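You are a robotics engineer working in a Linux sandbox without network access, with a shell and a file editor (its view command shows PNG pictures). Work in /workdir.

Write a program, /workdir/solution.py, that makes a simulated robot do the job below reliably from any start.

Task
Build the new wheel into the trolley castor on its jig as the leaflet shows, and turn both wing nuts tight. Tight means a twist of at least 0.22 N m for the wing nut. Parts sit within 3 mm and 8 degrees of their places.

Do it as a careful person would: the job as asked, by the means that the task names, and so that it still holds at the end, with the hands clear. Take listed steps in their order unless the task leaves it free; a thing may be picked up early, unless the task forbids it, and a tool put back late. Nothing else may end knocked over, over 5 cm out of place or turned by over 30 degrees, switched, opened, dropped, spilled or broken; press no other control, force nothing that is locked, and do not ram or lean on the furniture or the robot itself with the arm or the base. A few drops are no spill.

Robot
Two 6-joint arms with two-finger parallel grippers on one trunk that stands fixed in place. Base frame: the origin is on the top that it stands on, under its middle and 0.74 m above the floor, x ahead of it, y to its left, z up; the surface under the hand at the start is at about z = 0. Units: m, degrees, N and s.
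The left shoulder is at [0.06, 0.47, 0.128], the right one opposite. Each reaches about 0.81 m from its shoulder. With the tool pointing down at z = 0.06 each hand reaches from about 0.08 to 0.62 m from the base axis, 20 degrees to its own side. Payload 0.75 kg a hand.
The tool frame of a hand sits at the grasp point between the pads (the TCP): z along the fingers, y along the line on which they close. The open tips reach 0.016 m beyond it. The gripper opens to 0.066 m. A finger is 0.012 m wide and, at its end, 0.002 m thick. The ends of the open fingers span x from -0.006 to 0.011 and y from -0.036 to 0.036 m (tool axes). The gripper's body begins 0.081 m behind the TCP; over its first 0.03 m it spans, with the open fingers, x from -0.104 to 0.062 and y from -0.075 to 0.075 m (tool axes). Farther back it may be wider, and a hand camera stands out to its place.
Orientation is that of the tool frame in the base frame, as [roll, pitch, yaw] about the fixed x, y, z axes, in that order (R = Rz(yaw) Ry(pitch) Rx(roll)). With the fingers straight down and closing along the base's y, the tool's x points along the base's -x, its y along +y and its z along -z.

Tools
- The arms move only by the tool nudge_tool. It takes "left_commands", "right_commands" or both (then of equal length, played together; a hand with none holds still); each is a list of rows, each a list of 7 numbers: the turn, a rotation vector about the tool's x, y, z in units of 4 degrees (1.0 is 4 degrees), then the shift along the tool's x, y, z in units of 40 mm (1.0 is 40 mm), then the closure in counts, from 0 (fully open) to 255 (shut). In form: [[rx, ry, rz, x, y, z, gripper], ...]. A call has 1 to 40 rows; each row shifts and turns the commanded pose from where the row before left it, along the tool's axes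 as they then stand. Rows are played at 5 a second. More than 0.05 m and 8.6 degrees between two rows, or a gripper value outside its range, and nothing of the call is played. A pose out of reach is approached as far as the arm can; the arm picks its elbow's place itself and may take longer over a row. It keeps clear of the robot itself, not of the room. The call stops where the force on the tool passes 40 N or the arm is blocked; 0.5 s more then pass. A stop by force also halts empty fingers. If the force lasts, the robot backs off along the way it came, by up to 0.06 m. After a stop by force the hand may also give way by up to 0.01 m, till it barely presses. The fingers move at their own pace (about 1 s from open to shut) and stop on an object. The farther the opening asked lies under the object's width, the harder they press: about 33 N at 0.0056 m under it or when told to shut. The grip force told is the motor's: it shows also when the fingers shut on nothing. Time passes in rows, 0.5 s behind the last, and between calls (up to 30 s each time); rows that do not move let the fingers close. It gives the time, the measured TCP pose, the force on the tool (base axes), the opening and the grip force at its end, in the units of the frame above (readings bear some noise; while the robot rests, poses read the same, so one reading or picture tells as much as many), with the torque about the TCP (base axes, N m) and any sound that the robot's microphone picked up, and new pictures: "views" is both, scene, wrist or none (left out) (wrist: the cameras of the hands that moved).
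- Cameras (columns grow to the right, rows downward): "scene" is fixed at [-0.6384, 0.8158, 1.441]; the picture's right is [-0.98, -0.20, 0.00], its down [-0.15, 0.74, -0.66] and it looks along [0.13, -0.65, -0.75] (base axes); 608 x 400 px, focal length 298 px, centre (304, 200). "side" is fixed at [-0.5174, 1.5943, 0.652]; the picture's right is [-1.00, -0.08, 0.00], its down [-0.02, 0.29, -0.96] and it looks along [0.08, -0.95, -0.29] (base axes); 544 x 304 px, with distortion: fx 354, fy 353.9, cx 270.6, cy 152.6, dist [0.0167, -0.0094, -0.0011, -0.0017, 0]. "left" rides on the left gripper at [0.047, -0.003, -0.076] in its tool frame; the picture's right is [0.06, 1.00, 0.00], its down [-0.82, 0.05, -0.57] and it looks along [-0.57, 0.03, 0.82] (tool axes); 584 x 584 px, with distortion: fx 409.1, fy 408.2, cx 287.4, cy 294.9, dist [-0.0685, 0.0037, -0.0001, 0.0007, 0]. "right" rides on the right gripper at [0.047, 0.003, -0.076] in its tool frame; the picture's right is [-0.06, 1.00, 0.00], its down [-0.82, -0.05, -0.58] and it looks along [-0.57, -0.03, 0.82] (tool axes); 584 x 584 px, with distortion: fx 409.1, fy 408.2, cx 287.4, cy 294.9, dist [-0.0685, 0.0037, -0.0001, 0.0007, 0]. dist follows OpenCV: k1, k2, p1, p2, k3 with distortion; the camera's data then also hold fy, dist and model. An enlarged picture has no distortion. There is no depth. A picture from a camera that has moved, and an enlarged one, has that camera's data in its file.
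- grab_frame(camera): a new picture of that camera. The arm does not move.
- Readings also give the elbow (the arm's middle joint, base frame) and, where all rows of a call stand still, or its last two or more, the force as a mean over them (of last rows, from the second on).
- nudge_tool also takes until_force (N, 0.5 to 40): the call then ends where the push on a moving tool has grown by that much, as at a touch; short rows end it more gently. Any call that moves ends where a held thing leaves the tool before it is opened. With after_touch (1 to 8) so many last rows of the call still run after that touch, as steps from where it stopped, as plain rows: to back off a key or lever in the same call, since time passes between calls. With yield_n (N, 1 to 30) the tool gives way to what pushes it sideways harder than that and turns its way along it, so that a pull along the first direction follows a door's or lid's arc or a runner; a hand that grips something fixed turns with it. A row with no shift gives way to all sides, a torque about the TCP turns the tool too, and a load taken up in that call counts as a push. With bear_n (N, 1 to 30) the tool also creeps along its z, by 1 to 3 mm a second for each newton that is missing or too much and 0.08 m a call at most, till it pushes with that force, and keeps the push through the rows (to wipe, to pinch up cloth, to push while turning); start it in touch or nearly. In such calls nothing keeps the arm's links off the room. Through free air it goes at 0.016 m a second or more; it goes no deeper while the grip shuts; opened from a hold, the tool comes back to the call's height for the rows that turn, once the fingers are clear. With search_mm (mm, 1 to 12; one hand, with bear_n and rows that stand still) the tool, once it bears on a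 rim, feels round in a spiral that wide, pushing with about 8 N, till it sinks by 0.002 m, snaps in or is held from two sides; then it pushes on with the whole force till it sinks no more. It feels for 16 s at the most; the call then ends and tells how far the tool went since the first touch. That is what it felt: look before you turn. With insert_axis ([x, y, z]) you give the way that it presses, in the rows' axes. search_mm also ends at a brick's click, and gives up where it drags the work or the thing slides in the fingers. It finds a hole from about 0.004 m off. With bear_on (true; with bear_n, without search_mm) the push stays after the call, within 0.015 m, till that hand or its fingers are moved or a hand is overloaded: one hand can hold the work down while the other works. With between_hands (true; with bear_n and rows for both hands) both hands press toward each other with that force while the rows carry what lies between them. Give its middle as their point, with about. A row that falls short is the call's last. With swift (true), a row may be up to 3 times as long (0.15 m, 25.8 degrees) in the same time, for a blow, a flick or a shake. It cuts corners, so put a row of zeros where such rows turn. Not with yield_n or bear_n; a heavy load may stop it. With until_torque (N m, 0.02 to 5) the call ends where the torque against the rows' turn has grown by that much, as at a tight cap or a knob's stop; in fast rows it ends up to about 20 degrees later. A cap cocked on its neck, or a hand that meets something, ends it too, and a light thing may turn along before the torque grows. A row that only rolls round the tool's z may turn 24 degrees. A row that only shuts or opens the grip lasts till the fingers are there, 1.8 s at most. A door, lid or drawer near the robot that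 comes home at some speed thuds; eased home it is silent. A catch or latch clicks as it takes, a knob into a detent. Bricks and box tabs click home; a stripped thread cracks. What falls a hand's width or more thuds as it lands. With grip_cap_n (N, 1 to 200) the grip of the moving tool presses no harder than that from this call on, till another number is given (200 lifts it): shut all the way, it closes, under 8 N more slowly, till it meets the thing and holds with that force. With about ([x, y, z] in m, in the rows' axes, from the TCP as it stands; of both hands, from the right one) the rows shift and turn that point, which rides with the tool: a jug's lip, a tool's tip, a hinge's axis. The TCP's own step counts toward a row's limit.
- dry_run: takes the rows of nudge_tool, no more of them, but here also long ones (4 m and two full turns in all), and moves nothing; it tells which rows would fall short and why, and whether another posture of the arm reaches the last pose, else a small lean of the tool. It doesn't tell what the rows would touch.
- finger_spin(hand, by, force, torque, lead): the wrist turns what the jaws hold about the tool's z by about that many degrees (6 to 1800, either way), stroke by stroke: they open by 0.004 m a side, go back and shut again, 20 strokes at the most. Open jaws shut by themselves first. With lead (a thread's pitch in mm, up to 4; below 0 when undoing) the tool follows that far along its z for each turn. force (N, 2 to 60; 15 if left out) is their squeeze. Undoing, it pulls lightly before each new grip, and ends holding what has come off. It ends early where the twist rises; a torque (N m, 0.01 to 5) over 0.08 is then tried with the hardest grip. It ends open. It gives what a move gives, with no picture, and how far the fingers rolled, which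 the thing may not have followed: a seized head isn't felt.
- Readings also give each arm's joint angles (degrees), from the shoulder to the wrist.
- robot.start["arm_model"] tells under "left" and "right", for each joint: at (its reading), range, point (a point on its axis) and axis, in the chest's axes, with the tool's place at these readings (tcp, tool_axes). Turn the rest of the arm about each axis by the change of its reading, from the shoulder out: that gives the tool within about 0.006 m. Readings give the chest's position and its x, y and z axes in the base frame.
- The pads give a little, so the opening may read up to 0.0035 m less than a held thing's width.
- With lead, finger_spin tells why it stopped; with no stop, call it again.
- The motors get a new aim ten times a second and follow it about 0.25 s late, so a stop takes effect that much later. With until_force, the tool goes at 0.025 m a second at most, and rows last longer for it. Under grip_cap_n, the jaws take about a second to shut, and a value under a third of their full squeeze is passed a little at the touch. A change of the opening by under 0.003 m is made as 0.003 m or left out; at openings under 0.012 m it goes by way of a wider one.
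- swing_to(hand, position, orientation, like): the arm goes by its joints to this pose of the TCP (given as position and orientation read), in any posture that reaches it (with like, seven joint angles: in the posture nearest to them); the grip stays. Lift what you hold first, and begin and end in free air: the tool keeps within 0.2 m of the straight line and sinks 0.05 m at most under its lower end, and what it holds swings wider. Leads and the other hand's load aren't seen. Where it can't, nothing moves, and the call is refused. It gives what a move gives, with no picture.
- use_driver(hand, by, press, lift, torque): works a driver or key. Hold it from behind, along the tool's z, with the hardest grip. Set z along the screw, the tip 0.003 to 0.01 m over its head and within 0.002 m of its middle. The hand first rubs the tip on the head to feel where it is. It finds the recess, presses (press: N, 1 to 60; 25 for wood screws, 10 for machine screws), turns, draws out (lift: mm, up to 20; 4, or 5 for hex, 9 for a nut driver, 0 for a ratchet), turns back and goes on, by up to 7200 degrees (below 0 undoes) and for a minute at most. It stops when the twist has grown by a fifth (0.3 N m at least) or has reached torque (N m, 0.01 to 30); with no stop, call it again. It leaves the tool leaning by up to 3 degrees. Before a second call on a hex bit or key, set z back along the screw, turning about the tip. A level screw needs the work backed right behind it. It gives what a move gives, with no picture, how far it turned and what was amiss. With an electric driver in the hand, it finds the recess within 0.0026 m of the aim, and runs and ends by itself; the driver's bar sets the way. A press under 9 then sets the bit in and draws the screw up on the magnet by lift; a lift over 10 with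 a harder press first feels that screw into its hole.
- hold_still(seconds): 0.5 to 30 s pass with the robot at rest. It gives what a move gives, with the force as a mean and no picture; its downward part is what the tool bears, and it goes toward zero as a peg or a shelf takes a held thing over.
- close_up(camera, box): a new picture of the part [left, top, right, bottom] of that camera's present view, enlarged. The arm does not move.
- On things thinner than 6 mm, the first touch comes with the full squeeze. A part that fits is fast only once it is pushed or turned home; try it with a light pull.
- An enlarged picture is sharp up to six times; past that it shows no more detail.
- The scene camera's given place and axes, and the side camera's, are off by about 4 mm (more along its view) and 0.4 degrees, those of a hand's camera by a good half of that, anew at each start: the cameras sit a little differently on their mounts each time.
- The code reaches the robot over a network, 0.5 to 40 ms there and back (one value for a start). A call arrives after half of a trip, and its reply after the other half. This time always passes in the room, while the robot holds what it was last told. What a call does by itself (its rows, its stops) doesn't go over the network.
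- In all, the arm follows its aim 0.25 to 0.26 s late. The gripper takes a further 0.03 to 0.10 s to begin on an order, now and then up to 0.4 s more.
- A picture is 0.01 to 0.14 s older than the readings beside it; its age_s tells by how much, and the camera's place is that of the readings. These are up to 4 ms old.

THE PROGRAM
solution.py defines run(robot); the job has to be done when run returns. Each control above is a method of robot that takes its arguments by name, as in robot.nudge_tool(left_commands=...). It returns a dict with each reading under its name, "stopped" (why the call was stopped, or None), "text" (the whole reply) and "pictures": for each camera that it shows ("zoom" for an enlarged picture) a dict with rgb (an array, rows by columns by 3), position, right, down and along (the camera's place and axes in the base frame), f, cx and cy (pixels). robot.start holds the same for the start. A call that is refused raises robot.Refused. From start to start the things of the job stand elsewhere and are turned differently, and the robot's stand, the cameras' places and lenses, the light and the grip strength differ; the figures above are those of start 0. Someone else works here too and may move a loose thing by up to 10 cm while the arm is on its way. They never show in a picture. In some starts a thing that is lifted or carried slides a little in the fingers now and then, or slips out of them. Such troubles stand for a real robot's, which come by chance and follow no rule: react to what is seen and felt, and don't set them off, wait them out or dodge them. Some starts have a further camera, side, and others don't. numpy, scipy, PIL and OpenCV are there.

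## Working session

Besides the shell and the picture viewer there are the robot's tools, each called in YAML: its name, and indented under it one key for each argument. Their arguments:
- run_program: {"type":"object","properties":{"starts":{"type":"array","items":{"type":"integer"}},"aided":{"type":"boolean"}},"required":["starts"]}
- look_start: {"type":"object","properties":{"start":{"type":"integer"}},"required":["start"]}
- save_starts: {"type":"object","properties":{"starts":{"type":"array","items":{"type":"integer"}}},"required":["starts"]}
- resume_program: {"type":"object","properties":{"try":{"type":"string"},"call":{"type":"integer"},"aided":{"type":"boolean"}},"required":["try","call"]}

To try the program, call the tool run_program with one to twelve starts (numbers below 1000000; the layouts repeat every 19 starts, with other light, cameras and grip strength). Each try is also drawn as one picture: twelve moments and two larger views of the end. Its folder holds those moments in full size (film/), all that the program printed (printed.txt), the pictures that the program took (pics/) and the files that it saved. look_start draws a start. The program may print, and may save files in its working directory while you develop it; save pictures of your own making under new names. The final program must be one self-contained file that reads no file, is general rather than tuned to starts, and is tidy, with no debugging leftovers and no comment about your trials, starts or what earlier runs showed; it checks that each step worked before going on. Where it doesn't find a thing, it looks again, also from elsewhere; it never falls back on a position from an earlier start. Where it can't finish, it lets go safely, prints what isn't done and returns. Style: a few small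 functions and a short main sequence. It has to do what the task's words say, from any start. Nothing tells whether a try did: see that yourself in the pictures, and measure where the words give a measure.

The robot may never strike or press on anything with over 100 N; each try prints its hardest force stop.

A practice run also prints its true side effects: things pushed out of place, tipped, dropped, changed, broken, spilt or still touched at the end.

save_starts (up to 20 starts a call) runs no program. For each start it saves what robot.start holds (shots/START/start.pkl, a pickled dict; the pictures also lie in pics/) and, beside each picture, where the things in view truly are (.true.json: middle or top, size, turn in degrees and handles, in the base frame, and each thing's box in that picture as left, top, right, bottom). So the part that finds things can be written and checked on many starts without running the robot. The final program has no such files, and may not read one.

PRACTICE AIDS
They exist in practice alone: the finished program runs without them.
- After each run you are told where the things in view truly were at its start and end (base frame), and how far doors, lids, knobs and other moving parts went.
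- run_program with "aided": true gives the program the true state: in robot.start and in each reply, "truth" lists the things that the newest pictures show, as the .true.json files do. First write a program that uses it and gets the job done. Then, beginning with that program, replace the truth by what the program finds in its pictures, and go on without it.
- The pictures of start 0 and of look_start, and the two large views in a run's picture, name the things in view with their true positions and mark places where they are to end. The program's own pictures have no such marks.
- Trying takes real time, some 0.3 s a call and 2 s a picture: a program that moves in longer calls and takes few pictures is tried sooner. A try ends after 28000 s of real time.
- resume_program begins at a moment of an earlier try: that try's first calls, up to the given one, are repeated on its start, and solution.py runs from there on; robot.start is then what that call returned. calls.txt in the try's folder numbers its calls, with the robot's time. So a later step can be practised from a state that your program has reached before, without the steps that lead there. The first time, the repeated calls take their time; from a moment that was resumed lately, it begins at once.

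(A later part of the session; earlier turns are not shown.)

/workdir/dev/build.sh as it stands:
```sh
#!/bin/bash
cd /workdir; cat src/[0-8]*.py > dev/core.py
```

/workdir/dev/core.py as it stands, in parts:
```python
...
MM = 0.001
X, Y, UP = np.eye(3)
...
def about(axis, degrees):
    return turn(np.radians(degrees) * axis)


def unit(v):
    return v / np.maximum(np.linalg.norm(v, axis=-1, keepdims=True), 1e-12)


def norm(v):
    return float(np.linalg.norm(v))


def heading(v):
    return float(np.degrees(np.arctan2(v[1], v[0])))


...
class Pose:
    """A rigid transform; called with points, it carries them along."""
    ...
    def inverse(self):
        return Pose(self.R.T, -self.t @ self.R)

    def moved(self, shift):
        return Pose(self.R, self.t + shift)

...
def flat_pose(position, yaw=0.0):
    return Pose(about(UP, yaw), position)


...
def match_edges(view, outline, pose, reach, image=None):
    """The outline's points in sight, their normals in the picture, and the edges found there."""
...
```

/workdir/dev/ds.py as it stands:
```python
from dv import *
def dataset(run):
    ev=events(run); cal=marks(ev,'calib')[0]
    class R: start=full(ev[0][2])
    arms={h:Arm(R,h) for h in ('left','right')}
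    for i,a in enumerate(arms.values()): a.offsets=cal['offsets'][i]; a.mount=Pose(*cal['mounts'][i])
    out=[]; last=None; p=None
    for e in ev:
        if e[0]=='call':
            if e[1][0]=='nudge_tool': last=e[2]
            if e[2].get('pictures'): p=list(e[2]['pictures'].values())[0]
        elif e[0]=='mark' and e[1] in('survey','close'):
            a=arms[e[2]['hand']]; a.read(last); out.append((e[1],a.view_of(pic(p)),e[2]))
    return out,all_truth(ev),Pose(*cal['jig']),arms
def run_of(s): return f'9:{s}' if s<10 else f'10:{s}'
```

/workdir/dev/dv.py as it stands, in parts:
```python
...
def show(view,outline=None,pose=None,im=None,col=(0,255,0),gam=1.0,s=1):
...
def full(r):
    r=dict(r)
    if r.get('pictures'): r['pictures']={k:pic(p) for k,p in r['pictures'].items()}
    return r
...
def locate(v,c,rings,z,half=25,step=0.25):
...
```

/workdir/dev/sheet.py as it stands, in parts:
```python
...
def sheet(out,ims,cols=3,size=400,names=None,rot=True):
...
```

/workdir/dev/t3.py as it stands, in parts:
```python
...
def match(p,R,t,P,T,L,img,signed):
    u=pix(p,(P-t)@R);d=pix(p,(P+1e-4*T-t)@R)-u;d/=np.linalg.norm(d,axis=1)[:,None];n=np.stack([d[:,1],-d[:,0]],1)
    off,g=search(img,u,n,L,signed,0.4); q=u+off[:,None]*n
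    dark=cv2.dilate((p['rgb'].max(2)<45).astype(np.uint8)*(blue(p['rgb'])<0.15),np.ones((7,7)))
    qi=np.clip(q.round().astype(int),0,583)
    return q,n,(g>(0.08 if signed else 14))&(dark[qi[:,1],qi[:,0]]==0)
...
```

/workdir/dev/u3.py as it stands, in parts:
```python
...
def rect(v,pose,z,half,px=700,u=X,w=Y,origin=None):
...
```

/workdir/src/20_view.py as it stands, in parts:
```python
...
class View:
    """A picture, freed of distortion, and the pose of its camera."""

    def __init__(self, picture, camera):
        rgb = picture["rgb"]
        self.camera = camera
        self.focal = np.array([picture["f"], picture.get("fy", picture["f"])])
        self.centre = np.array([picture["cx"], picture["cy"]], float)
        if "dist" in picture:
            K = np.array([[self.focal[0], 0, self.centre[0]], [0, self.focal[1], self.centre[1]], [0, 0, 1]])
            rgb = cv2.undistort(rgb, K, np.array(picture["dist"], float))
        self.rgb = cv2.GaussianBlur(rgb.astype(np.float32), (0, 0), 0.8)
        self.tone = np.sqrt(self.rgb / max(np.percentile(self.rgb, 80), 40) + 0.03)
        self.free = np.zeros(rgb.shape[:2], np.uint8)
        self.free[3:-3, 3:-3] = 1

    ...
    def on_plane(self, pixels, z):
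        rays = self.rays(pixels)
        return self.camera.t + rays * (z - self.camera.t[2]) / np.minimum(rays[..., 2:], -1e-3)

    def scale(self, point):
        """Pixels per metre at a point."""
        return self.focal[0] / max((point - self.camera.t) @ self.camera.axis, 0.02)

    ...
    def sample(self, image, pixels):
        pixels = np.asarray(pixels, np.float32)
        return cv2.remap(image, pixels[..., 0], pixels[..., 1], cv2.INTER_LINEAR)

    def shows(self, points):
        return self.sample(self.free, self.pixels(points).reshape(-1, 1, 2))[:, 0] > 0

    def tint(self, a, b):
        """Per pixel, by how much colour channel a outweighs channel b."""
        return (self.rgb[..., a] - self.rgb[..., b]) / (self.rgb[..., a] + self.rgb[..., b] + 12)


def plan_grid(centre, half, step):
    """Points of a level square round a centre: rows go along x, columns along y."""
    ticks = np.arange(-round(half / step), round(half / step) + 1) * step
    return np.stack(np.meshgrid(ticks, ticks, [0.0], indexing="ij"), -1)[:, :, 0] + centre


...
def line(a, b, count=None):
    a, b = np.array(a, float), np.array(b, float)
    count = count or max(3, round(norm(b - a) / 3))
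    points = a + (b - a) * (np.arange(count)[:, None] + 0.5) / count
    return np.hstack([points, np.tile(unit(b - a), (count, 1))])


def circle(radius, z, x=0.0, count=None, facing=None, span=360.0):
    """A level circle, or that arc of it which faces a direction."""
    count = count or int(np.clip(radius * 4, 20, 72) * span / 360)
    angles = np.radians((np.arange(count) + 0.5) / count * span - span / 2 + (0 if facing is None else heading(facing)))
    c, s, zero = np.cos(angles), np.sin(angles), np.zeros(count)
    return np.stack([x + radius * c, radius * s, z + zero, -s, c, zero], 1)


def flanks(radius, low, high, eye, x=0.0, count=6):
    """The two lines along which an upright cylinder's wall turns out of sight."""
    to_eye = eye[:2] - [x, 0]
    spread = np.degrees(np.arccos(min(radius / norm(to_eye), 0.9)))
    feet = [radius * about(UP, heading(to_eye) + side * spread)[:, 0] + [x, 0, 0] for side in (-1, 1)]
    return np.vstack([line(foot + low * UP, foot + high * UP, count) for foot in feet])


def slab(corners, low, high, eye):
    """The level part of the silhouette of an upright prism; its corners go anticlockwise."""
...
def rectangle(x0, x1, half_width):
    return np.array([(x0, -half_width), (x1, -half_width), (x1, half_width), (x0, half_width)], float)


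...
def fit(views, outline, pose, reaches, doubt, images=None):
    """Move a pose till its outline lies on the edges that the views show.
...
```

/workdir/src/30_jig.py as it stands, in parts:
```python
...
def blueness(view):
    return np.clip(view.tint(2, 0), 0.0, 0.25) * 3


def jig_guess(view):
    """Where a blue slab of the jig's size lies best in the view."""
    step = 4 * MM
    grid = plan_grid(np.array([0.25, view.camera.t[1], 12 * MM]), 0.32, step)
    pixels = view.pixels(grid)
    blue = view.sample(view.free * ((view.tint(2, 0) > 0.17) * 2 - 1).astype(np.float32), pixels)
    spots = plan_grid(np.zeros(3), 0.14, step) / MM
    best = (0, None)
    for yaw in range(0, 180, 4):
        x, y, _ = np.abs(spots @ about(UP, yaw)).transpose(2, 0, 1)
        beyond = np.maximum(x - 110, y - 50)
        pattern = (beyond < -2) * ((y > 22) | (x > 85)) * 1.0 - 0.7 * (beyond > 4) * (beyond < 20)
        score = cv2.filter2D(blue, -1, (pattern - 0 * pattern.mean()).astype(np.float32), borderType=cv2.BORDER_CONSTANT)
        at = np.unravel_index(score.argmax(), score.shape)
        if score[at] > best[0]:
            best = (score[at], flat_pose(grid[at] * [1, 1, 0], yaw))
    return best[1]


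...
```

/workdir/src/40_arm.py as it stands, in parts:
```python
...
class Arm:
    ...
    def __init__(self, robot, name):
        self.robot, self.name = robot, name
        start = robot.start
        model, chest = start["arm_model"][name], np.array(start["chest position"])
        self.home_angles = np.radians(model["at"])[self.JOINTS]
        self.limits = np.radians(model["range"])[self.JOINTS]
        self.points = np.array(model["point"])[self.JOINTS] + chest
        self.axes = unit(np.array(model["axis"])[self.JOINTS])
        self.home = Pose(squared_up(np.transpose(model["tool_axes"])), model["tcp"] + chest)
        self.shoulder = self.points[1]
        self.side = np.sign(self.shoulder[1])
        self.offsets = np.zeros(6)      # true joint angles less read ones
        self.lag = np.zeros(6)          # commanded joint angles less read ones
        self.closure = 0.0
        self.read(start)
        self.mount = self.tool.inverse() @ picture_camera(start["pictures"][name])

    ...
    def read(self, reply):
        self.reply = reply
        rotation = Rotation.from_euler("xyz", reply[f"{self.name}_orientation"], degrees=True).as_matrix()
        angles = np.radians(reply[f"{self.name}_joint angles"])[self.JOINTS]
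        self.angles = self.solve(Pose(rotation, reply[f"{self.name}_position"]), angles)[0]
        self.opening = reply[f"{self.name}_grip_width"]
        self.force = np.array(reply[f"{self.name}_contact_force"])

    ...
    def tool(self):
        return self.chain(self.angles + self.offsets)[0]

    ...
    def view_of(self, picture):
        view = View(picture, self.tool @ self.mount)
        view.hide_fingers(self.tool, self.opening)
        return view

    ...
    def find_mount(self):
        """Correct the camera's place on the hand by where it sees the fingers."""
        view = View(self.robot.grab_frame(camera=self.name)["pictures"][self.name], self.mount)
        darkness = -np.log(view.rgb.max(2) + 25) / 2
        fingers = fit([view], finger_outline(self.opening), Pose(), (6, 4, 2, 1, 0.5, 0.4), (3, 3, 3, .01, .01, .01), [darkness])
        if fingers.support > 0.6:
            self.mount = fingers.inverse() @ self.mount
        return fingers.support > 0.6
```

```bash
cd /workdir; python3 - <<'E'
import re
s=open('src/20_view.py').read()
s=s.replace('''    """A picture, freed of distortion, and the pose of its camera."""

    def __init__(self, picture, camera):''','''    """A picture, freed of distortion, and the pose of its camera.

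    `warmth` and `green` tell how much a pixel's colour differs from `neutral`, that of the table.
    """

    def __init__(self, picture, camera, neutral=(0.0, 0.0)):''')
s=s.replace('''        self.free = np.zeros''','''        red, green, blue = np.log(self.rgb + 6).transpose(2, 0, 1)
        self.warmth, self.green = red - blue - float(neutral[0]), green - (red + blue) / 2 - float(neutral[1])
        self.free = np.zeros''')
s=s[:s.index('    def tint(self')].rstrip()+'\n\n\n'+s[s.index('def plan_grid'):]
s=s.replace('''    count = count or int(np.clip(radius * 4, 20, 72) * span / 360)''','''    count = count or int(np.clip(radius * 5, 24, 72) * span / 360) + 1''')
s+='''def match(view, outline, poses, half, step):
    """Of some poses, shifted level by up to `half`, the one whose outline fits best, with a `score`."""
    centre = np.mean([pose.t for pose in poses], 0)
    stencils = []
    for pose in poses:
        edges = outline(pose.inverse()(view.camera.t) / MM) * MM
        points, ahead = (view.on_plane(view.pixels(pose(edges[:, :3] + k * edges[:, 3:])), centre[2]) for k in (0, 0.1))
        stencils.append((np.round((points - centre)[:, :2] / step).astype(int), unit((ahead - points)[:, :2])))
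    rim, size = max(np.abs(cells).max() for cells, _ in stencils), 2 * round(half / step) + 1
    pixels = view.pixels(plan_grid(centre, (size // 2 + rim) * step, step))
    spread = 0.5 * step * view.scale(centre)
    plan = view.sample(cv2.GaussianBlur(view.tone, (0, 0), spread) if spread > 0.8 else view.tone, pixels)
    gx, gy = (cv2.Sobel(plan, cv2.CV_32F, 1 - axis, axis) / 8 for axis in (1, 0))
    power = (gx * gx + gy * gy).sum(2) + 0.012 ** 2
    free = cv2.erode(view.sample(view.free, pixels), np.ones((3, 3)))
    across, slant = (gy * gy - gx * gx).sum(2) / power * free, (-2 * gx * gy).sum(2) / power * free
    found = []
    for pose, (cells, tangents) in zip(poses, stencils):
        score = np.zeros((size, size), np.float32)
        for (i, j), (c, s) in zip(cells + rim, tangents.tolist()):
            score += (c * c - s * s) * across[i:i + size, j:j + size] + 2 * c * s * slant[i:i + size, j:j + size]
        at = np.unravel_index(score.argmax(), score.shape)
        found.append(pose.moved(np.r_[np.array(at) - size // 2, 0] * step))
        found[-1].score = score[at] / len(cells)
    return sorted(found, key=lambda pose: -pose.score)


'''
s=s.replace("Of some poses, shifted level by up to `half`, the one whose outline fits best, with a `score`.","Shift each pose level by up to `half` to where its outline fits best; the best `score` comes first.")
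open('src/20_view.py','w').write(s)
s=open('src/30_jig.py').read()
s=s.replace("np.clip(view.tint(2, 0), 0.0, 0.25) * 3","np.clip(-view.warmth, 0.15, 0.6) * 1.6").replace("(view.tint(2, 0) > 0.17)","(view.warmth < -0.42)").replace("(pattern - 0 * pattern.mean())","pattern")
open('src/30_jig.py','w').write(s)
s=open('src/40_arm.py').read()
s=s.replace("view = View(picture, self.tool @ self.mount)","view = View(picture, self.tool @ self.mount, self.neutral)")
s=s.replace("        self.closure = 0.0\n","        self.closure = 0.0\n        self.neutral = np.zeros(2)\n")
s=s.replace('''        """Correct the camera's place on the hand by where it sees the fingers."""
        view = View(self.robot.grab_frame(camera=self.name)["pictures"][self.name], self.mount)
''','''        """Correct the camera's place on the hand by where it sees the fingers, and its colours by the table."""
        picture = self.robot.grab_frame(camera=self.name)["pictures"][self.name]
        view = self.view_of(picture)
        spots = plan_grid(self.tool.t * [1, 1, 0] + 0.1 * X, 0.2, 0.01).reshape(-1, 3)
        pixels = view.pixels(spots[view.shows(spots)])[:, None]
        self.neutral += [np.median(view.sample(colour, pixels)) for colour in (view.warmth, view.green)]
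        view = View(picture, self.mount)
''')
open('src/40_arm.py','w').write(s)
E
cat > src/35_parts.py <<'E'
# ---------------------------------------------------------------- the parts
# Each part's own frame stands in the middle of its foot, with z up its bore.

WING = np.array([(8.5, 3.0), (11.4, 3.0), (18.5, 12.5), (18.0, 18.3), (16.3, 20.0), (12.2, 20.0), (5.9, 11.0), (5.9, 9.0)])
HOLES = 35.0        # from the side plate's lug to either hole; its x points to the stud's hole


def tube(eye, radius, height, bevel, rings, foot=0.0):
    """The silhouette of a round body, and the rings (radius, height) on the face that is seen."""
    flip = eye[2] < (foot + height) / 2
    rise, side = (foot + height - eye[2] if flip else eye[2]) - height, norm(eye[:2])
    rim, cut = (radius, bevel) if rise > side else (radius - bevel, 0)
    span = 2 * np.degrees(np.arccos(min(radius / side, 1)))
    if rise > 0:
        edges = [circle(*ring) for ring in rings] + [circle(rim, height - cut, facing=-eye, span=360 - span)]
    else:
        edges = [circle(rim, height - cut, facing=eye, span=span)]
    if span > 60:
        edges.append(circle(rim, foot + cut, facing=eye, span=span))
        count = round((height - foot) * side / norm(eye) / 1.3)
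        edges += [flanks(radius, foot + bevel, height - bevel, eye, count=count)] if 1 < count else []
    edges = np.vstack(edges)
    if flip:
        edges[:, 2] = foot + height - edges[:, 2]
    return edges


def guard_outline(eye):
    return tube(eye, 29.0, 5.0, 0.5, [(8.2, 5.7), (4.2, 5.2)], foot=1.0)


def bearing_outline(eye):
    return tube(eye, 11.0, 7.0, 0.6, [(9.5, 7.0), (6.2, 7.0)])


def spacer_outline(eye):
    return tube(eye, 7.0, 12.0, 0.5, [(5.0, 12.0)])


def washer_outline(eye):
    return tube(eye, 11.0, 2.0, 0.3, [(4.5, 1.8)])


def wheel_outline(eye):
    return np.vstack([circle(39.0, 25.0), circle(35.4, 25.0), circle(15.8, 26.0), circle(12.2, 26.0)])


def plate_outline(eye):
    corners = [(-45, -18), (45, -18), (48, -15), (48, 15), (45, 18), (-45, 18), (-53, 10), (-53, -10)]
    sides = [slab(np.array(corners, float), 0.3, 3.8, eye, count=count) for count in (0, 1)]
    return np.vstack([sides[0], circle(4.5, 4.0, -HOLES), circle(4.5, 4.0, HOLES), slab(rectangle(-12, 12, 8), 4.0, 11.5, eye)])


def inside_nut(points):
    x, y, z = np.moveaxis(points, -1, 0)
    inside = np.abs(y) < 1.8
    for a, b in zip(WING[:-1], WING[1:]):
        inside &= (b[0] - a[0]) * (z - a[1]) - (b[1] - a[1]) * (np.abs(x) - a[0]) > 0.3 * norm(b - a)
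    return inside | (np.hypot(x, y) < 8.3) & (np.hypot(x, y) > 5.2) & (np.abs(z - 4.5) < 4.1)


def nut_outline(eye):
    edges = [tube(eye, 8.7, 9.0, 0.5, [(4.2, 8.3)])]
    for a, b in zip(WING[:-2], WING[1:-1]):
        for side in (-1, 1):
            wall_seen = (b[1] - a[1]) * (side * eye[0] - a[0]) - (b[0] - a[0]) * (eye[2] - a[1]) > 0
            for y in (-2, 2):
                if wall_seen or y * (eye[1] - y) > 0:
                    edges.append(line((side * a[0], y, a[1]), (side * b[0], y, b[1]), round(norm(b - a) / 1.6)))
    edges = np.vstack(edges)
    rays = edges[:, None, :3] + np.arange(1, 25, 1.2)[:, None] * unit(eye - edges[:, None, :3])
    return edges[~inside_nut(rays).any(1)]


def is_steel(view):
    return (view.warmth < -0.09) & (view.warmth > -0.42) | (view.rgb.min(2) > 235)


def is_red(view):
    return (view.warmth > 0.3) & (view.green < -0.15)


def is_brass(view):
    return (view.warmth > 0.28) & (view.green > 0.1)


class Kind:
    """What is known of one kind of part (mm)."""

    def __init__(self, name, outline, colour, radius, height, face, level, turns=((0, 0),)):
        self.name, self.outline, self.colour = name, outline, colour
        self.radius, self.height = radius * MM, height * MM
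        self.middle = UP * self.height / 2
        self.face = face * MM           # points of its surface that show its colour
        self.level = level * MM         # about how high its foot lies in store
        self.turns = [about(UP, yaw) @ about(X, tilt) for yaw, tilt in turns]     # the ways in which it can lie


def all_round(tilt, period, step):
    return [(yaw, tilt) for yaw in range(0, period, step)]


GUARD = Kind("thread guard", guard_outline, is_red, 29, 6, circle(20, 5)[:, :3], 10)
BEARING = Kind("bearing", bearing_outline, is_steel, 11, 7, circle(8, 7)[:, :3], 10)
SPACER = Kind("brass spacer", spacer_outline, is_brass, 7, 12, np.vstack([circle(6, z)[:, :3] for z in (2, 6, 10)]), 4,
              [(0, 0)] + all_round(90, 180, 12))
WHEEL = Kind("wheel", wheel_outline, is_steel, 48, 26, circle(37, 25)[:, :3], 10)
PLATE = Kind("side plate", plate_outline, is_steel, 53, 12, np.vstack([line((-45, y, 4), (45, y, 4))[:, :3] for y in (-13, 13)]), 14,
             all_round(0, 360, 5))
WASHER = Kind("washer", washer_outline, is_steel, 11, 2, circle(8, 2)[:, :3], 12)
NUT = Kind("wing nut", nut_outline, is_steel, 19, 20, np.vstack([circle(6.5, 6)[:, :3], line((10, 0, 8), (15, 0, 17), 8)[:, :3], line((-10, 0, 8), (-15, 0, 17), 8)[:, :3]]), 3,
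           all_round(0, 180, 10) + all_round(90, 360, 12) + all_round(122, 360, 12) + all_round(150, 360, 12))


def refine(views, kind, pose, doubt=(10, 10, 10, 6, 6, 10), start=1.0):
    """Fit a part's pose closely. Its `support` also asks for the part's colour."""
    grain = 1 / (MM * views[0].scale(pose.t))
    size = start * kind.radius / MM / 12
    pose = fit(views, kind.outline, pose, [max(size * k, 2 * grain, 0.25) for k in (1.5, 1, 0.6, 0.35, 0.2)], doubt)
    face = pose(kind.face)
    face = face[views[0].shows(face)]
    if len(face) < 5 or views[0].sample(kind.colour(views[0]).astype(np.float32), views[0].pixels(face)[:, None]).mean() < 0.6:
        pose.support = 0.0
    return pose


def recognise(view, kind, point, half, turns=None):
    """The best pose for a part whose middle is seen within `half` of a point."""
    poses = [Pose(R, point - R @ kind.middle) for R in turns or kind.turns]
    step = max(min(kind.radius, 0.014 + kind.radius / 5) / 22, 0.8 / view.scale(point))
    poses = match(view, kind.outline, poses, half, step)
    poses = [refine([view], kind, pose) for pose in poses[:4] if pose.score > 0.75 * poses[0].score]
    return max(poses, key=lambda pose: pose.support, default=None)


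def blobs(view, kind):
    """Places on the table where there is a patch of the part's colour and size."""
    step = 2 * MM
    grid = plan_grid(np.r_[view.camera.t[:2], kind.level + kind.height / 2], 0.36, step)
    pixels = view.pixels(grid)
    near = (norm(view.camera.t[2]) * 1.0 > np.linalg.norm((grid - view.camera.t)[..., :2], axis=2)) & (grid[..., 0] < 0.45)
    colour = view.sample((kind.colour(view) * view.free).astype(np.float32), pixels) * near
    width = min(kind.radius, 0.008 + kind.radius / 2) / step
    inner, outer = (cv2.GaussianBlur(colour, (0, 0), k * width) for k in (0.6, 1.6))
    score = inner - outer
    peaks = np.argwhere((score == cv2.dilate(score, np.ones((7, 7)))) & (score > 0.1))
    return [grid[tuple(at)] for at in sorted(peaks, key=lambda at: -score[tuple(at)])[:8]]


E
python3 - <<'E'
s=open('/workdir/src/35_parts.py').read()
s=s.replace('''    sides = [slab(np.array(corners, float), 0.3, 3.8, eye, count=count) for count in (0, 1)]
    return np.vstack([sides[0], circle''','''    rim = slab(np.array(corners, float), 0.3, 3.8, eye)
    rim = rim[np.abs(rim[:, 3] * rim[:, 4]) < 0.1]
    return np.vstack([rim, circle''')
open('/workdir/src/35_parts.py','w').write(s)
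E
dev/build.sh; cd dev; python3 - <<'E'
s=open('ds.py').read()
s=s.replace("    out=[]; last=None; p=None\n","""    for a in arms.values():
        i=[k for k,e in enumerate(ev) if e[0]=='call' and e[1][0]=='grab_frame' and e[1][1]['camera']==a.name][0]
        a.read(ev[i-1][2]); m,o=a.mount,a.offsets; a.offsets=0*o
        class RR:
            def grab_frame(camera): return full(ev[i][2])
        a.robot=RR; a.find_mount(); a.mount,a.offsets=m,o
    out=[]; last=None; p=None
""")
s+='''KIND={'thread guard':GUARD,'ball bearing':BEARING,'brass spacer':SPACER,'new trolley wheel':WHEEL,'fork side plate':PLATE,'flat washer':WASHER,'wing nut':NUT}
'''
open('ds.py','w').write(s)
E
cat > u10.py <<'E'
from ds import *
import time
ims=[];names=[];res={}
want=sys.argv[1].split(',') if len(sys.argv)>1 else None
for s in range(19):
    D,T,J,A=dataset(run_of(s))
    for k,v,d in D:
        if k!='close' or (s==14 and d['hand']=='left'): continue
        t=d['thing']; K=KIND[t['name']]
        if want and K.name not in want: continue
        c=np.array(t['centre']); c=v.on_plane(v.pixels(c),K.level+K.height/2)
        t0=time.time(); p=recognise(v,K,c,0.014); dt=time.time()-t0
        dz=(p(K.middle)[2]-t['centre'][2])*1e3 if t['tilt']>2 else (p.t[2]-t['foot_top_z'][0])*1e3
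        res.setdefault(K.name,[]).append((s,p.support,dz,p.tilt-t['tilt'],dt))
        if want: ims.append(show(v,K.outline,p)); names.append(f"{s} {p.support:.2f} dz{dz:.1f} t{p.tilt:.0f}/{t['tilt']}")
for n,r in res.items():
    r=np.array(r); print(n,'time',r[:,4].mean().round(2)); print('  sup',(r[:,1]*100).round().astype(int)); print('  dz',r[:,2].round(1)); print('  tilt',r[:,3].round(1))
if want: sheet('/workdir/pics/a.png',ims,8,230,names)
E
python3 u10.py
```

```text
bearing time 0.04
  sup [68 67 86 63 58 70 55 72 82 86 55 51 62 69 63 91 81 61]
  dz [ -4.9  -5.6  -0.6  -4.9  -6.7  -4.1  -4.5  -7.1  -0.1  -0.2  -5.4 -10.9  -5.7  -3.8  -4.7   0.8  -0.6  -7.1]
  tilt [ 9.5 13.3  1.  11.8 12.7  4.5  7.5 10.6  0.7  0.7 10.4  6.  12.9  5.7 10.6  1.   0.4 11.2]
brass spacer time 0.06
  sup [83 81 86 82 81 84 82 81 99 93 99 79 78 86 85 92 82 94]
  dz [-2.6 -4.5 -3.6 -3.5 -4.2 -4.4 -2.7 -8.  -3.5 -3.3 -3.1 -3.4 -4.4 -6.7 -5.2 -3.5 -4.3 -4.3]
  tilt [-0.1  0.4  0.2  0.5  0.5  0.5 -0.   0.6  0.2  0.4  0.4  0.5  0.5 -0.1  0.4  1.4  0.9  0.2]
thread guard time 0.03
  sup [100 100  99  87  99 100 100  96 100  88 100  96  93 100  93 100  98  94]
  dz [-1.  -0.4 -0.3 -0.4 -0.2 -0.7 -0.6 -2.7 -0.8 -1.1 -0.1 -0.2 -1.6 -0.4 -1.6  0.3 -1.6 -3.2]
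  tilt [0.5 0.4 0.2 0.7 0.4 0.5 0.5 0.5 0.2 0.6 0.5 0.4 0.5 0.4 0.3 0.3 0.4 0.4]
washer time 0.04
  sup [79 74 81 70 75 70 77 79 70 72 78 74 79 85 73 74 75 85 81]
  dz [-4.7 -4.5 -5.8 -5.4 -6.4 -4.6 -4.7 -5.1 -5.8 -4.8 -4.6 -5.8 -5.3 -2.8 -4.7 -5.7 -5.7 -7.5 -4.1]
  tilt [3.4 3.1 4.1 3.1 3.4 3.4 3.4 2.9 3.2 3.3 3.6 3.4 3.4 3.7 3.3 3.2 3.1 5.1 3.8]
side plate time 0.23
  sup [97 66 80 83 75 93 87 93 95 79 97 89 97 95 96 89 83 76 80]
  dz [-0.3 -1.6 -2.4 -2.8 -4.  -1.  -1.3 -0.7 -1.9 -1.1 -0.3 -0.5 -0.8  2.  -0.2 -1.8 -1.4 -4.1  0.9]
  tilt [0.5 1.3 1.5 1.4 1.3 1.2 0.9 0.8 1.  1.5 0.6 1.1 0.7 1.1 0.5 0.9 1.3 1.7 0.5]
wheel time 0.05
  sup [73 79 78 78 74 81 84 80 76 78 77 85 86 76 75 80 76 84 84]
  dz [ 0.4  0.4 -0.5 -0.7 -1.   0.2  0.4  0.4 -0.2 -0.1  0.  -0.   0.2  1.8  0.2 -0.5 -0.3  0.6  0.6]
  tilt [1.2 1.3 1.3 1.4 1.5 1.2 0.3 0.7 1.4 1.3 1.3 0.6 0.4 1.6 1.3 1.3 1.6 2.1 1.6]
wing nut time 0.41
  sup [61 61 61 63 57 63 74 72 68 60 59 74 71 63 66 70 51 58 66 51 67 57 56 65 52 52 65 72 61 70 63 65 62 53 56 59 66 54]
  dz [ 3.3  2.6  3.6  1.7  1.7 -2.7 -1.5  2.4  1.2  0.4 -1.6 -0.9 -1.9  0.5  2.4 -1.9 -3.3  0.8  2.2  2.8  2.9  1.3 -0.4  1.3 -6.9 -8.8  5.9  3.6  2.2 -1.8  0.3  1.5  2.2  2.  -3.2  0.4  2.2  0.8]
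  tilt [ 0.2  1.2  1.2  0.2  1.   3.1 11.6  0.6  0.2  0.8  4.9 12.  10.8  2.5  1.2 12.6  2.7  1.4  0.6  1.4  0.6  1.7  1.9  0.6  6.5  3.3  0.2  1.   1.5 13.1  1.   1.4  0.6  0.5  1.1  3.2  0.3 -5.1]
```

```bash
cd /workdir/dev; cat > u11.py <<'E'
from ds import *
# mean edge strength as a function of (radius, angle) on the top plane
ims=[]
DS={s:dataset(run_of(s))[0] for s in (0,2,3,4,8,10,11,12,15,16)}
for name,rings,z,rmax in (('ball bearing',(9.5,6.2),7,13),('flat washer',(11,),2,13),('brass spacer',(7,5),12,13),('wing nut',(8.7,4.5),9,13),('thread guard',(8.2,4.5),6,34),('new trolley wheel',(39,35.4),26,52)):
    acc=[];raw=[]
    for s,D in DS.items():
        for k,v,d in D:
            if k=='close' and d['thing']['name']==name and d['thing']['tilt']<1:
                t=d['thing']; c=np.r_[t['centre'][:2],t['foot_top_z'][0]]
                p=locate(v,c,rings,z,10,0.1 if rmax<20 else 0.2); e=p.inverse()(v.camera.t); p=flat_pose(p.t,heading(e))
                g=p(plan_grid(z*MM*UP,rmax*MM,rmax*MM/300)); im=v.sample(v.tone,v.pixels(g))
                gr=np.sqrt((cv2.Sobel(im,cv2.CV_32F,0,1)**2+cv2.Sobel(im,cv2.CV_32F,1,0)**2).sum(2)); acc.append(gr); raw.append(im)
    a=np.median(acc,0); a=np.clip(a/np.percentile(a,99.7),0,1)**0.6; im=cv2.cvtColor((a*255).astype(np.uint8),cv2.COLOR_GRAY2BGR)
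    print(name,len(acc),'eye',(p.inverse()(v.camera.t)*1e3).round())
    r=np.linspace(-rmax,rmax,601)
    for lab,pr in (('side',(a[297:304].mean(0)+a[297:304].mean(0)[::-1])/2),('far..near',a[:,297:304].mean(1))):
        print('  ',lab,[(round(float(r[i]),2),round(float(pr[i]),2)) for i in range(4,597) if pr[i]==pr[i-4:i+5].max() and pr[i]>0.3 and (lab!='side' or r[i]>0)])
    ims.append(im)
sheet('/workdir/pics/a.png',ims,3,450,rot=False)
E
python3 u11.py
```

```text
ball bearing 10 eye [-259.  444.  144.]
   side [(2.47, 0.48), (3.42, 0.39), (4.2, 0.48), (4.9, 0.53), (6.24, 0.93), (9.53, 0.93), (10.57, 0.5), (10.96, 0.32)]
   far..near [(-10.53, 0.5), (-9.49, 0.95), (-6.2, 0.93), (-4.9, 0.51), (-3.9, 0.67), (-1.73, 0.56), (-1.34, 0.71), (3.77, 0.44), (4.12, 0.43), (4.46, 0.82), (4.98, 0.51), (6.2, 1.0), (6.24, 1.0), (9.53, 0.99), (10.62, 0.66), (11.18, 0.33)]
flat washer 10 eye [ 97.  44. 144.]
   side [(2.82, 0.52), (4.25, 0.44), (4.72, 1.0), (10.57, 0.92)]
   far..near [(-10.83, 0.94), (-4.94, 0.91), (-4.38, 0.61), (-3.9, 0.48), (-3.47, 0.83), (2.34, 0.49), (3.38, 0.32), (4.46, 1.0), (4.51, 1.0), (10.36, 0.87), (10.88, 0.52)]
brass spacer 7 eye [ 11. 626. 152.]
   side [(0.91, 0.36), (1.47, 0.34), (4.33, 0.56), (4.94, 0.95), (6.41, 0.75), (6.8, 0.63)]
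   far..near [(-6.41, 0.8), (-4.98, 0.84), (-4.12, 0.8), (-0.22, 0.4), (0.09, 0.46), (4.55, 0.6), (4.9, 1.0), (4.94, 1.0), (6.37, 0.76), (6.98, 0.45), (10.18, 0.3), (10.49, 0.31)]
wing nut 18 eye [ 45.   0. 160.]
   side [(3.34, 0.55), (4.29, 0.5), (4.94, 0.99), (8.58, 0.76)]
   far..near [(-8.67, 0.73), (-5.07, 0.93), (-4.25, 0.68), (-1.82, 0.47), (1.08, 0.31), (1.43, 0.3), (4.68, 1.0), (4.72, 1.0), (4.77, 1.0), (4.81, 1.0), (8.41, 0.84), (8.88, 0.38)]
thread guard 10 eye [-310.  403.  144.]
   side [(2.61, 1.0), (4.31, 0.93), (4.87, 0.88), (8.05, 0.87), (28.56, 0.77)]
   far..near [(-28.22, 0.63), (-8.5, 0.58), (-5.1, 0.82), (-4.31, 1.0), (-4.19, 1.0), (-2.04, 1.0), (-1.93, 1.0), (-1.81, 1.0), (3.4, 1.0), (3.51, 1.0), (3.63, 1.0), (3.74, 1.0), (4.19, 1.0), (4.31, 1.0), (4.42, 1.0), (4.53, 1.0), (7.93, 0.75), (8.73, 0.76), (29.35, 0.67)]
new trolley wheel 8 eye [146. 125. 146.]
   side [(5.2, 0.72), (7.11, 0.68), (11.27, 0.61), (12.31, 0.52), (15.6, 0.61), (35.19, 0.85), (38.83, 0.97), (46.63, 0.63)]
   far..near [(-45.76, 0.69), (-38.83, 0.89), (-35.19, 0.81), (-30.16, 0.38), (-15.43, 0.6), (-12.31, 0.41), (-10.75, 0.85), (-8.49, 0.4), (-5.2, 0.76), (-2.43, 0.88), (2.08, 0.38), (9.71, 0.76), (12.31, 0.65), (15.95, 0.71), (17.85, 0.39), (35.19, 1.0), (38.83, 1.0), (47.67, 0.57)]
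```

View /workdir/pics/a.png

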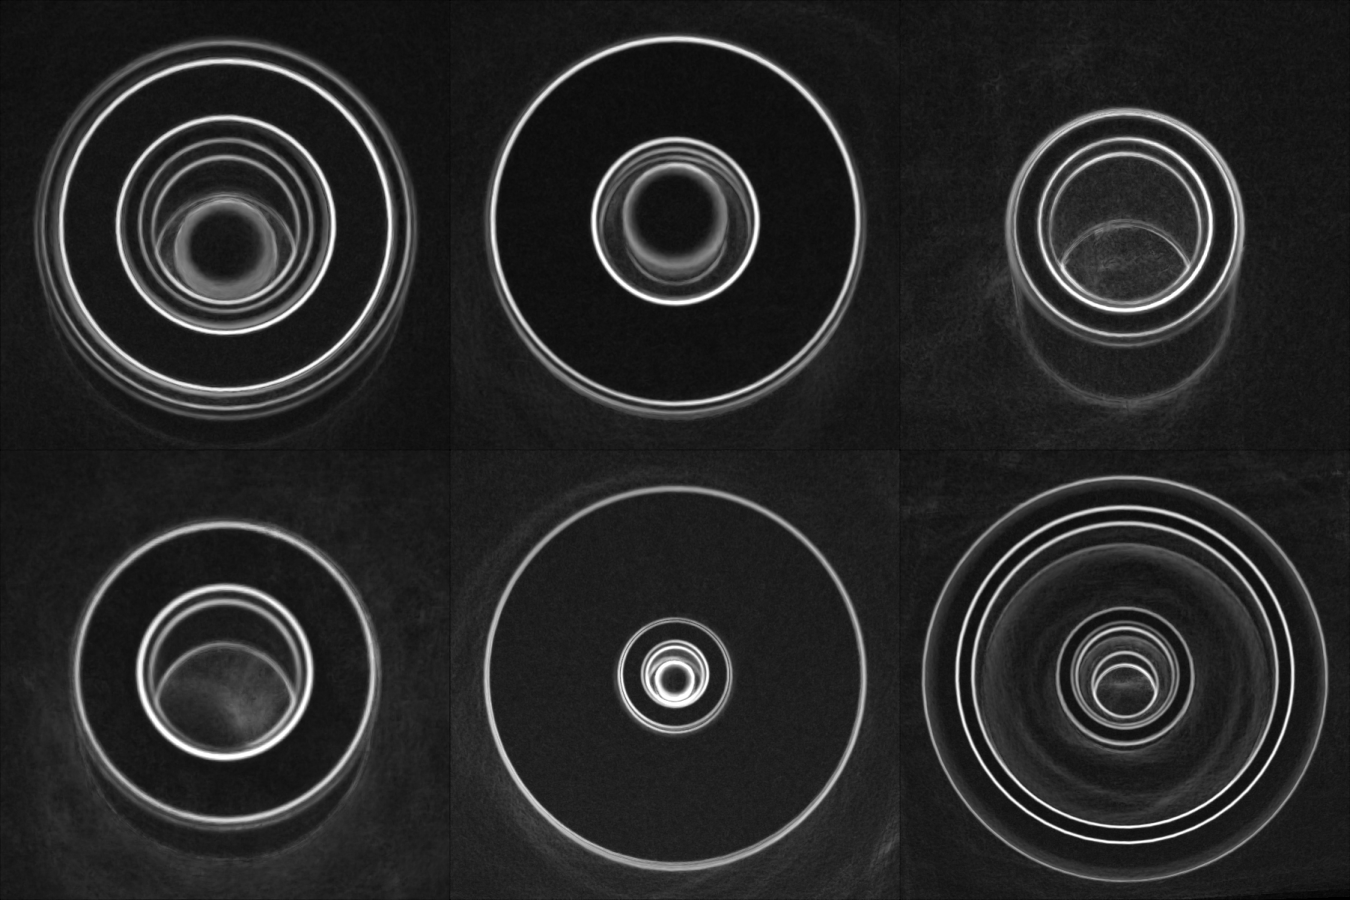

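```bash
cd /workdir; python3 - <<'E'
s=open('src/35_parts.py').read()
a=s.index('def tube('); b=s.index('def plate_outline')
s=s[:a]+'''def tube(eye, radius, height, rings):
    """A round body: the rings on the face that is seen, its wall's flanks, and its other end."""
    flip = eye[2] < height / 2
    side, rise = norm(eye[:2]), (-eye[2] if flip else eye[2] - height)
    span = 2 * np.degrees(np.arccos(min(radius / side, 1)))
    wall = height * (side - radius) / norm(eye)
    edges = [circle(ring, height) for ring in rings] if rise > 0 else [circle(radius - 0.4, height, facing=eye, span=span)]
    if wall > 2.5:
        edges += [circle(radius - 0.3, 0.2, facing=eye, span=span), flanks(radius, 0.8, height - 0.8, eye, count=int(wall / 1.3))]
    edges = np.vstack(edges)
    if flip:
        edges[:, 2] = height - edges[:, 2]
    return edges


def guard_outline(eye):
    return np.vstack([circle(28.75, 4.6), circle(8.2, 5.3), circle(4.9, 6.0)])


def bearing_outline(eye):
    return tube(eye, 10.95, 7.0, (9.52, 6.22))


def spacer_outline(eye):
    return tube(eye, 6.95, 12.0, (6.41, 4.95))


def washer_outline(eye):
    return tube(eye, 11.0, 2.0, (10.6, 4.72))


def wheel_outline(eye):
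    return np.vstack([circle(ring, 26.0) for ring in (38.83, 35.19, 15.65, 12.3)])


'''+s[b:]
s=s.replace("tube(eye, 8.7, 9.0, 0.5, [(4.2, 8.3)])","tube(eye, 8.9, 9.0, (8.57, 4.93))")
open('src/35_parts.py','w').write(s)
E
dev/build.sh; cd dev; cat > u12.py <<'E'
from ds import *
import core
V=[]
for s in range(19):
    for k,v,d in dataset(run_of(s))[0]:
        if k=='close' and d['thing']['name']=='wing nut':
            t=d['thing']; p=recognise(v,NUT,v.on_plane(v.pixels(np.array(t['centre'])),0.013),0.014)
            if abs(p.tilt-t['tilt'])<8: V+= [[v,p]]*(3 if t['tilt']>60 else 1)
print(len(V))
def cost():
    c=0
    for v,p in V:
        sc=v.scale(p.t)*MM; _,_,_,off,st=match_edges(v,nut_outline,p,0.8*sc)
        c+=np.mean(np.exp(-(off/sc/0.25)**2)*np.clip(st/0.08,0,1))
    return c/len(V)
for it in range(3):
    for e in V: e[1]=refine([e[0]],NUT,e[1],start=0.5)
    best=cost(); print(best)
    for i in range(7):
        for j in range(2):
            for d in (0.5,-0.5,0.2,-0.2):
                while True:
                    core.WING[i,j]+=d; c=cost()
                    if c>best+2e-4: best=c
                    else: core.WING[i,j]-=d; break
    print(best,core.WING.round(1).tolist())
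E
python3 u12.py
```

```text
44
0.6524960345269186
0.7051476676649201 [[9.5, 2.0], [11.9, 3.0], [18.5, 12.5], [17.5, 18.1], [15.8, 19.5], [12.2, 20.0], [7.1, 12.0], [5.9, 9.0]]
0.7162987257884477
0.7255816192816551 [[10.2, 2.0], [12.1, 3.0], [18.5, 12.7], [17.3, 18.1], [15.8, 18.3], [12.2, 20.0], [7.3, 12.0], [5.9, 9.0]]
0.7263028563109736
0.7293006907649641 [[10.2, 2.0], [12.3, 2.8], [18.5, 12.7], [17.3, 17.9], [15.8, 18.3], [12.2, 20.0], [7.3, 12.2], [5.9, 9.0]]
```

```bash
cd /workdir/dev; cat > u13.py <<'E'
from ds import *
from u3 import rect
import core
core.WING[:]=[[9.5, 2.0], [11.9, 3.0], [18.5, 12.5], [17.5, 18.1], [15.8, 19.5], [12.2, 20.0], [7.1, 12.0], [5.9, 9.0]]
out=[]
for s in (10,17,9,0):
    for k,v,d in dataset(run_of(s))[0]:
        if k=='close' and d['thing']['name']=='wing nut' and (d['thing']['tilt']>60 or s==0) and len(out)<4:
            t=d['thing']; p=recognise(v,NUT,v.on_plane(v.pixels(np.array(t['centre'])),0.013),0.014)
            e=p.inverse()(v.camera.t); print(s,p.support,p.tilt,(e*1e3).round())
            im=rect(v,p,0,22,450,u=X,w=UP,origin=(0,2*np.sign(e[1]),10))
            for sd in(-1,1):
                for x,z in core.WING: cv2.circle(im,(int(225+sd*x*450/44),int(225-(z-10)*450/44)),2,(0,0,255),-1)
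            out.append(im)
sheet('/workdir/pics/a.png',out,4,450,rot=False)
E
python3 u13.py
```

```text
10 0.7025316455696202 120.87264128871472 [ 35. 146. -31.]
17 0.759493670886076 121.06652065346454 [ 38. 111. -91.]
9 0.6516129032258065 141.78230738627076 [ 29. 124. -85.]
0 0.7278911564625851 1.3208531465719269 [  9.  61. 157.]
```

View /workdir/pics/a.png

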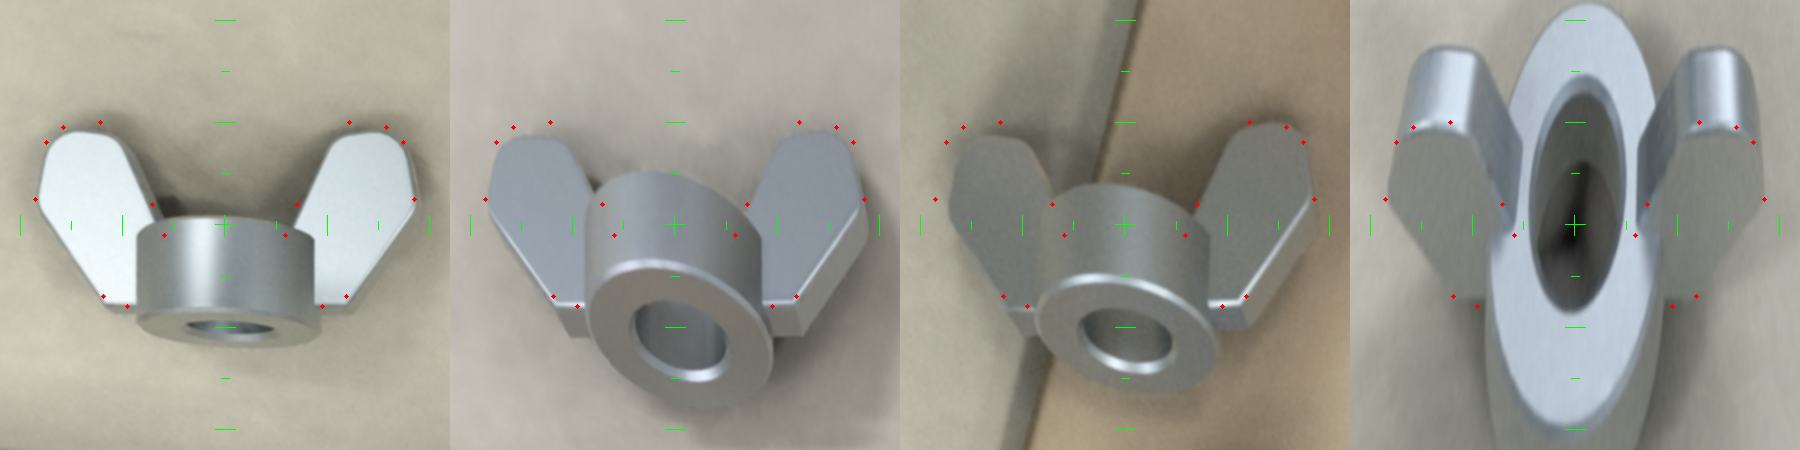

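```bash
cd /workdir; python3 - <<'E'
import re
s=open('src/35_parts.py').read()
s=re.sub(r"WING = np.array\(.*\)\n","WING = np.array([(9.0, 2.2), (11.7, 2.2), (18.5, 12.3), (17.3, 17.6), (15.6, 19.1), (12.3, 19.1), (10.7, 17.8), (6.5, 9.8), (6.5, 9.0)])\nBODY = np.array([8.8, 9.0, 8.57, 4.93, 2.0])\n",s)
s=s.replace("tube(eye, 8.9, 9.0, (8.57, 4.93))","tube(eye, BODY[0], BODY[1], BODY[2:4])").replace("for y in (-2, 2):","for y in (-BODY[4], BODY[4]):")
s=s.replace("round(norm(b - a) / 1.6)))","max(1, round(norm(b - a) / 1.6))))")
open('src/35_parts.py','w').write(s)
s=open('dev/u12.py').read()
s=s[:s.index('for it in range')]+'''for it in range(3):
    for e in V: e[1]=refine([e[0]],NUT,e[1],start=0.5)
    best=cost(); print(best)
    for A,ix in [(core.BODY,i) for i in range(5)]+[(core.WING,(i,j)) for i in range(8) for j in range(2)]:
            for d in (0.2,-0.2,0.07,-0.07):
                for _ in range(3):
                    A[ix]+=d; c=cost()
                    if c>best+8e-4: best=c
                    else: A[ix]-=d; break
    print(best,core.WING.round(1).tolist(),core.BODY)
'''
open('dev/u12.py','w').write(s)
E
dev/build.sh; cd dev; python3 u12.py
```

```text
44
0.7336249817102586
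0.7629667815282996 [[8.8, 2.2], [11.7, 2.0], [18.7, 12.3], [17.4, 17.6], [15.6, 18.9], [12.3, 18.9], [10.4, 17.6], [6.5, 9.8], [6.5, 9.0]] [8.87 9.   8.57 4.93 1.93]
0.7682359881782902
0.7821716746275605 [[8.8, 2.2], [11.7, 2.0], [18.9, 12.3], [17.4, 17.6], [15.6, 18.9], [12.3, 18.9], [10.3, 17.6], [6.5, 9.8], [6.5, 9.0]] [8.94 9.   8.57 4.93 1.86]
0.7883117416727138
0.7883117416727138 [[8.8, 2.2], [11.7, 2.0], [18.9, 12.3], [17.4, 17.6], [15.6, 18.9], [12.3, 18.9], [10.3, 17.6], [6.5, 9.8], [6.5, 9.0]] [8.94 9.   8.57 4.93 1.86]
```

```bash
cd /workdir; python3 - <<'E'
import re
s=open('src/35_parts.py').read()
s=re.sub(r"WING = np.array\(.*\)\nBODY.*\n","WING = np.array([(8.8, 2.1), (11.7, 2.1), (18.8, 12.3), (17.4, 17.6), (15.6, 18.9), (12.3, 18.9), (10.3, 17.6), (6.5, 9.8)])\n",s)
s=s.replace("tube(eye, BODY[0], BODY[1], BODY[2:4])","tube(eye, 8.9, 9.0, (8.57, 4.93))").replace("for y in (-BODY[4], BODY[4]):","for y in (-1.9, 1.9):")
s=s.replace("for a, b in zip(WING[:-2], WING[1:-1]):","for a, b in zip(WING[:-1], WING[1:]):").replace("inside = np.abs(y) < 1.8","inside = (np.abs(y) < 1.7) & (np.abs(x) > 6.5)")
open('src/35_parts.py','w').write(s)
E
dev/build.sh; cd dev; python3 u10.py
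```

```text
bearing time 0.03
  sup [100 100 100 100 100 100 100 100 100 100 100 100 100 100 100 100 100 100]
  dz [-1.  -0.4 -0.4  0.7 -0.2 -0.9 -0.1 -2.6 -0.3 -0.3 -0.2  0.8  0.2 -1.2 -0.1  0.4 -0.8 -2.1]
  tilt [0.3 0.1 0.  0.2 0.4 0.3 0.1 0.1 0.2 0.1 0.3 0.1 0.1 0.3 0.2 0.3 0.2 0.2]
brass spacer time 0.06
  sup [82 96 78 96 95 86 80 97 88 83 90 96 95 87 95 88 78 81]
  dz [-1.2  0.6 -3.9  1.3  0.4 -0.8 -1.3 -3.3  1.6 -0.1  0.2  1.5  0.4 -2.5 -0.6 -1.4 -1.4  1.4]
  tilt [ 0.   0.8  1.4  0.9  0.9  0.9 -0.1  1.2  0.4  0.8  1.   0.7  0.7  0.9  0.8 -0.7 -0.3  0.5]
thread guard time 0.02
  sup [85 80 73 76 81 85 84 86 77 84 77 91 86 78 88 73 87 89]
  dz [ 0.2  0.8  1.   0.4  0.5  0.3  0.6 -1.4 -0.   0.2  0.2  0.6 -0.2  0.8 -0.3  0.8 -0.9 -2.5]
  tilt [0.2 0.8 0.4 0.6 1.  0.9 0.6 0.4 1.3 0.7 0.7 0.5 0.7 0.3 0.9 1.7 0.3 0.6]
washer time 0.03
  sup [100 100 100 100 100 100 100 100 100 100 100 100 100  97 100 100 100 100  99]
  dz [ 0.6  0.6 -0.7 -0.4 -1.2  0.3  0.5 -0.3 -0.7  0.1  0.3 -0.4 -0.   2.1  0.3 -0.5 -0.5 -2.4  0.3]
  tilt [0.3 0.1 0.1 0.1 0.3 0.3 0.6 0.2 0.1 0.2 0.3 0.2 0.4 0.  0.2 0.2 0.3 0.3 0.4]
side plate time 0.2
  sup [97 66 80 83 75 93 87 93 95 79 97 89 97 95 96 89 83 76 80]
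  dz [-0.3 -1.6 -2.4 -2.8 -4.  -1.  -1.3 -0.7 -1.9 -1.1 -0.3 -0.5 -0.8  2.  -0.2 -1.8 -1.4 -4.1  0.9]
  tilt [0.5 1.3 1.5 1.4 1.3 1.2 0.9 0.8 1.  1.5 0.6 1.1 0.7 1.1 0.5 0.9 1.3 1.7 0.5]
wheel time 0.04
  sup [90 93 91 90 90 92 99 98 89 95 92 93 98 86 94 90 92 93 98]
  dz [ 0.7  0.7 -0.2 -0.4 -0.7  0.4  0.5  0.6  0.   0.2  0.4  0.1  0.5  2.1  0.4 -0.2  0.1  0.7  0.7]
  tilt [ 0.2  0.1  0.2  0.2  0.3  0.1 -0.2  0.3  0.2  0.2  0.1  0.2  0.3  0.4  0.2  0.1  0.4  0.9  0.7]
wing nut time 0.38
  sup [85 87 85 81 82 84 93 90 87 85 83 91 81 86 86 87 82 82 84 80 86 89 83 83 87 82 85 87 89 84 87 88 86 86 87 85 95 74]
  dz [ 2.2  1.4  2.6  1.5 -0.4 -0.5  0.8  0.3 -0.1 -1.8  1.1  1.6  0.5 -0.3  1.5  0.6 -0.9 -0.5  0.7  0.9  1.8  3.9 -0.2 -0.1  0.1  0.5  4.9  2.1  1.2  0.9 -0.3  0.5  0.8  0.4 -3.1 -2.3  0.5  1.2]
  tilt [ 1.9  1.   2.   0.7  0.4  0.4  1.  -0.7  0.8  0.8  0.7  1.   0.3  1.4  1.9  0.8  0.5  0.8  0.9  0.3  1.2 -0.2  1.   0.5  0.5  0.7  0.5  0.6  0.7  0.5  0.3  1.   1.2  0.3  0.3 -0.5  1.1 -0.4]
```

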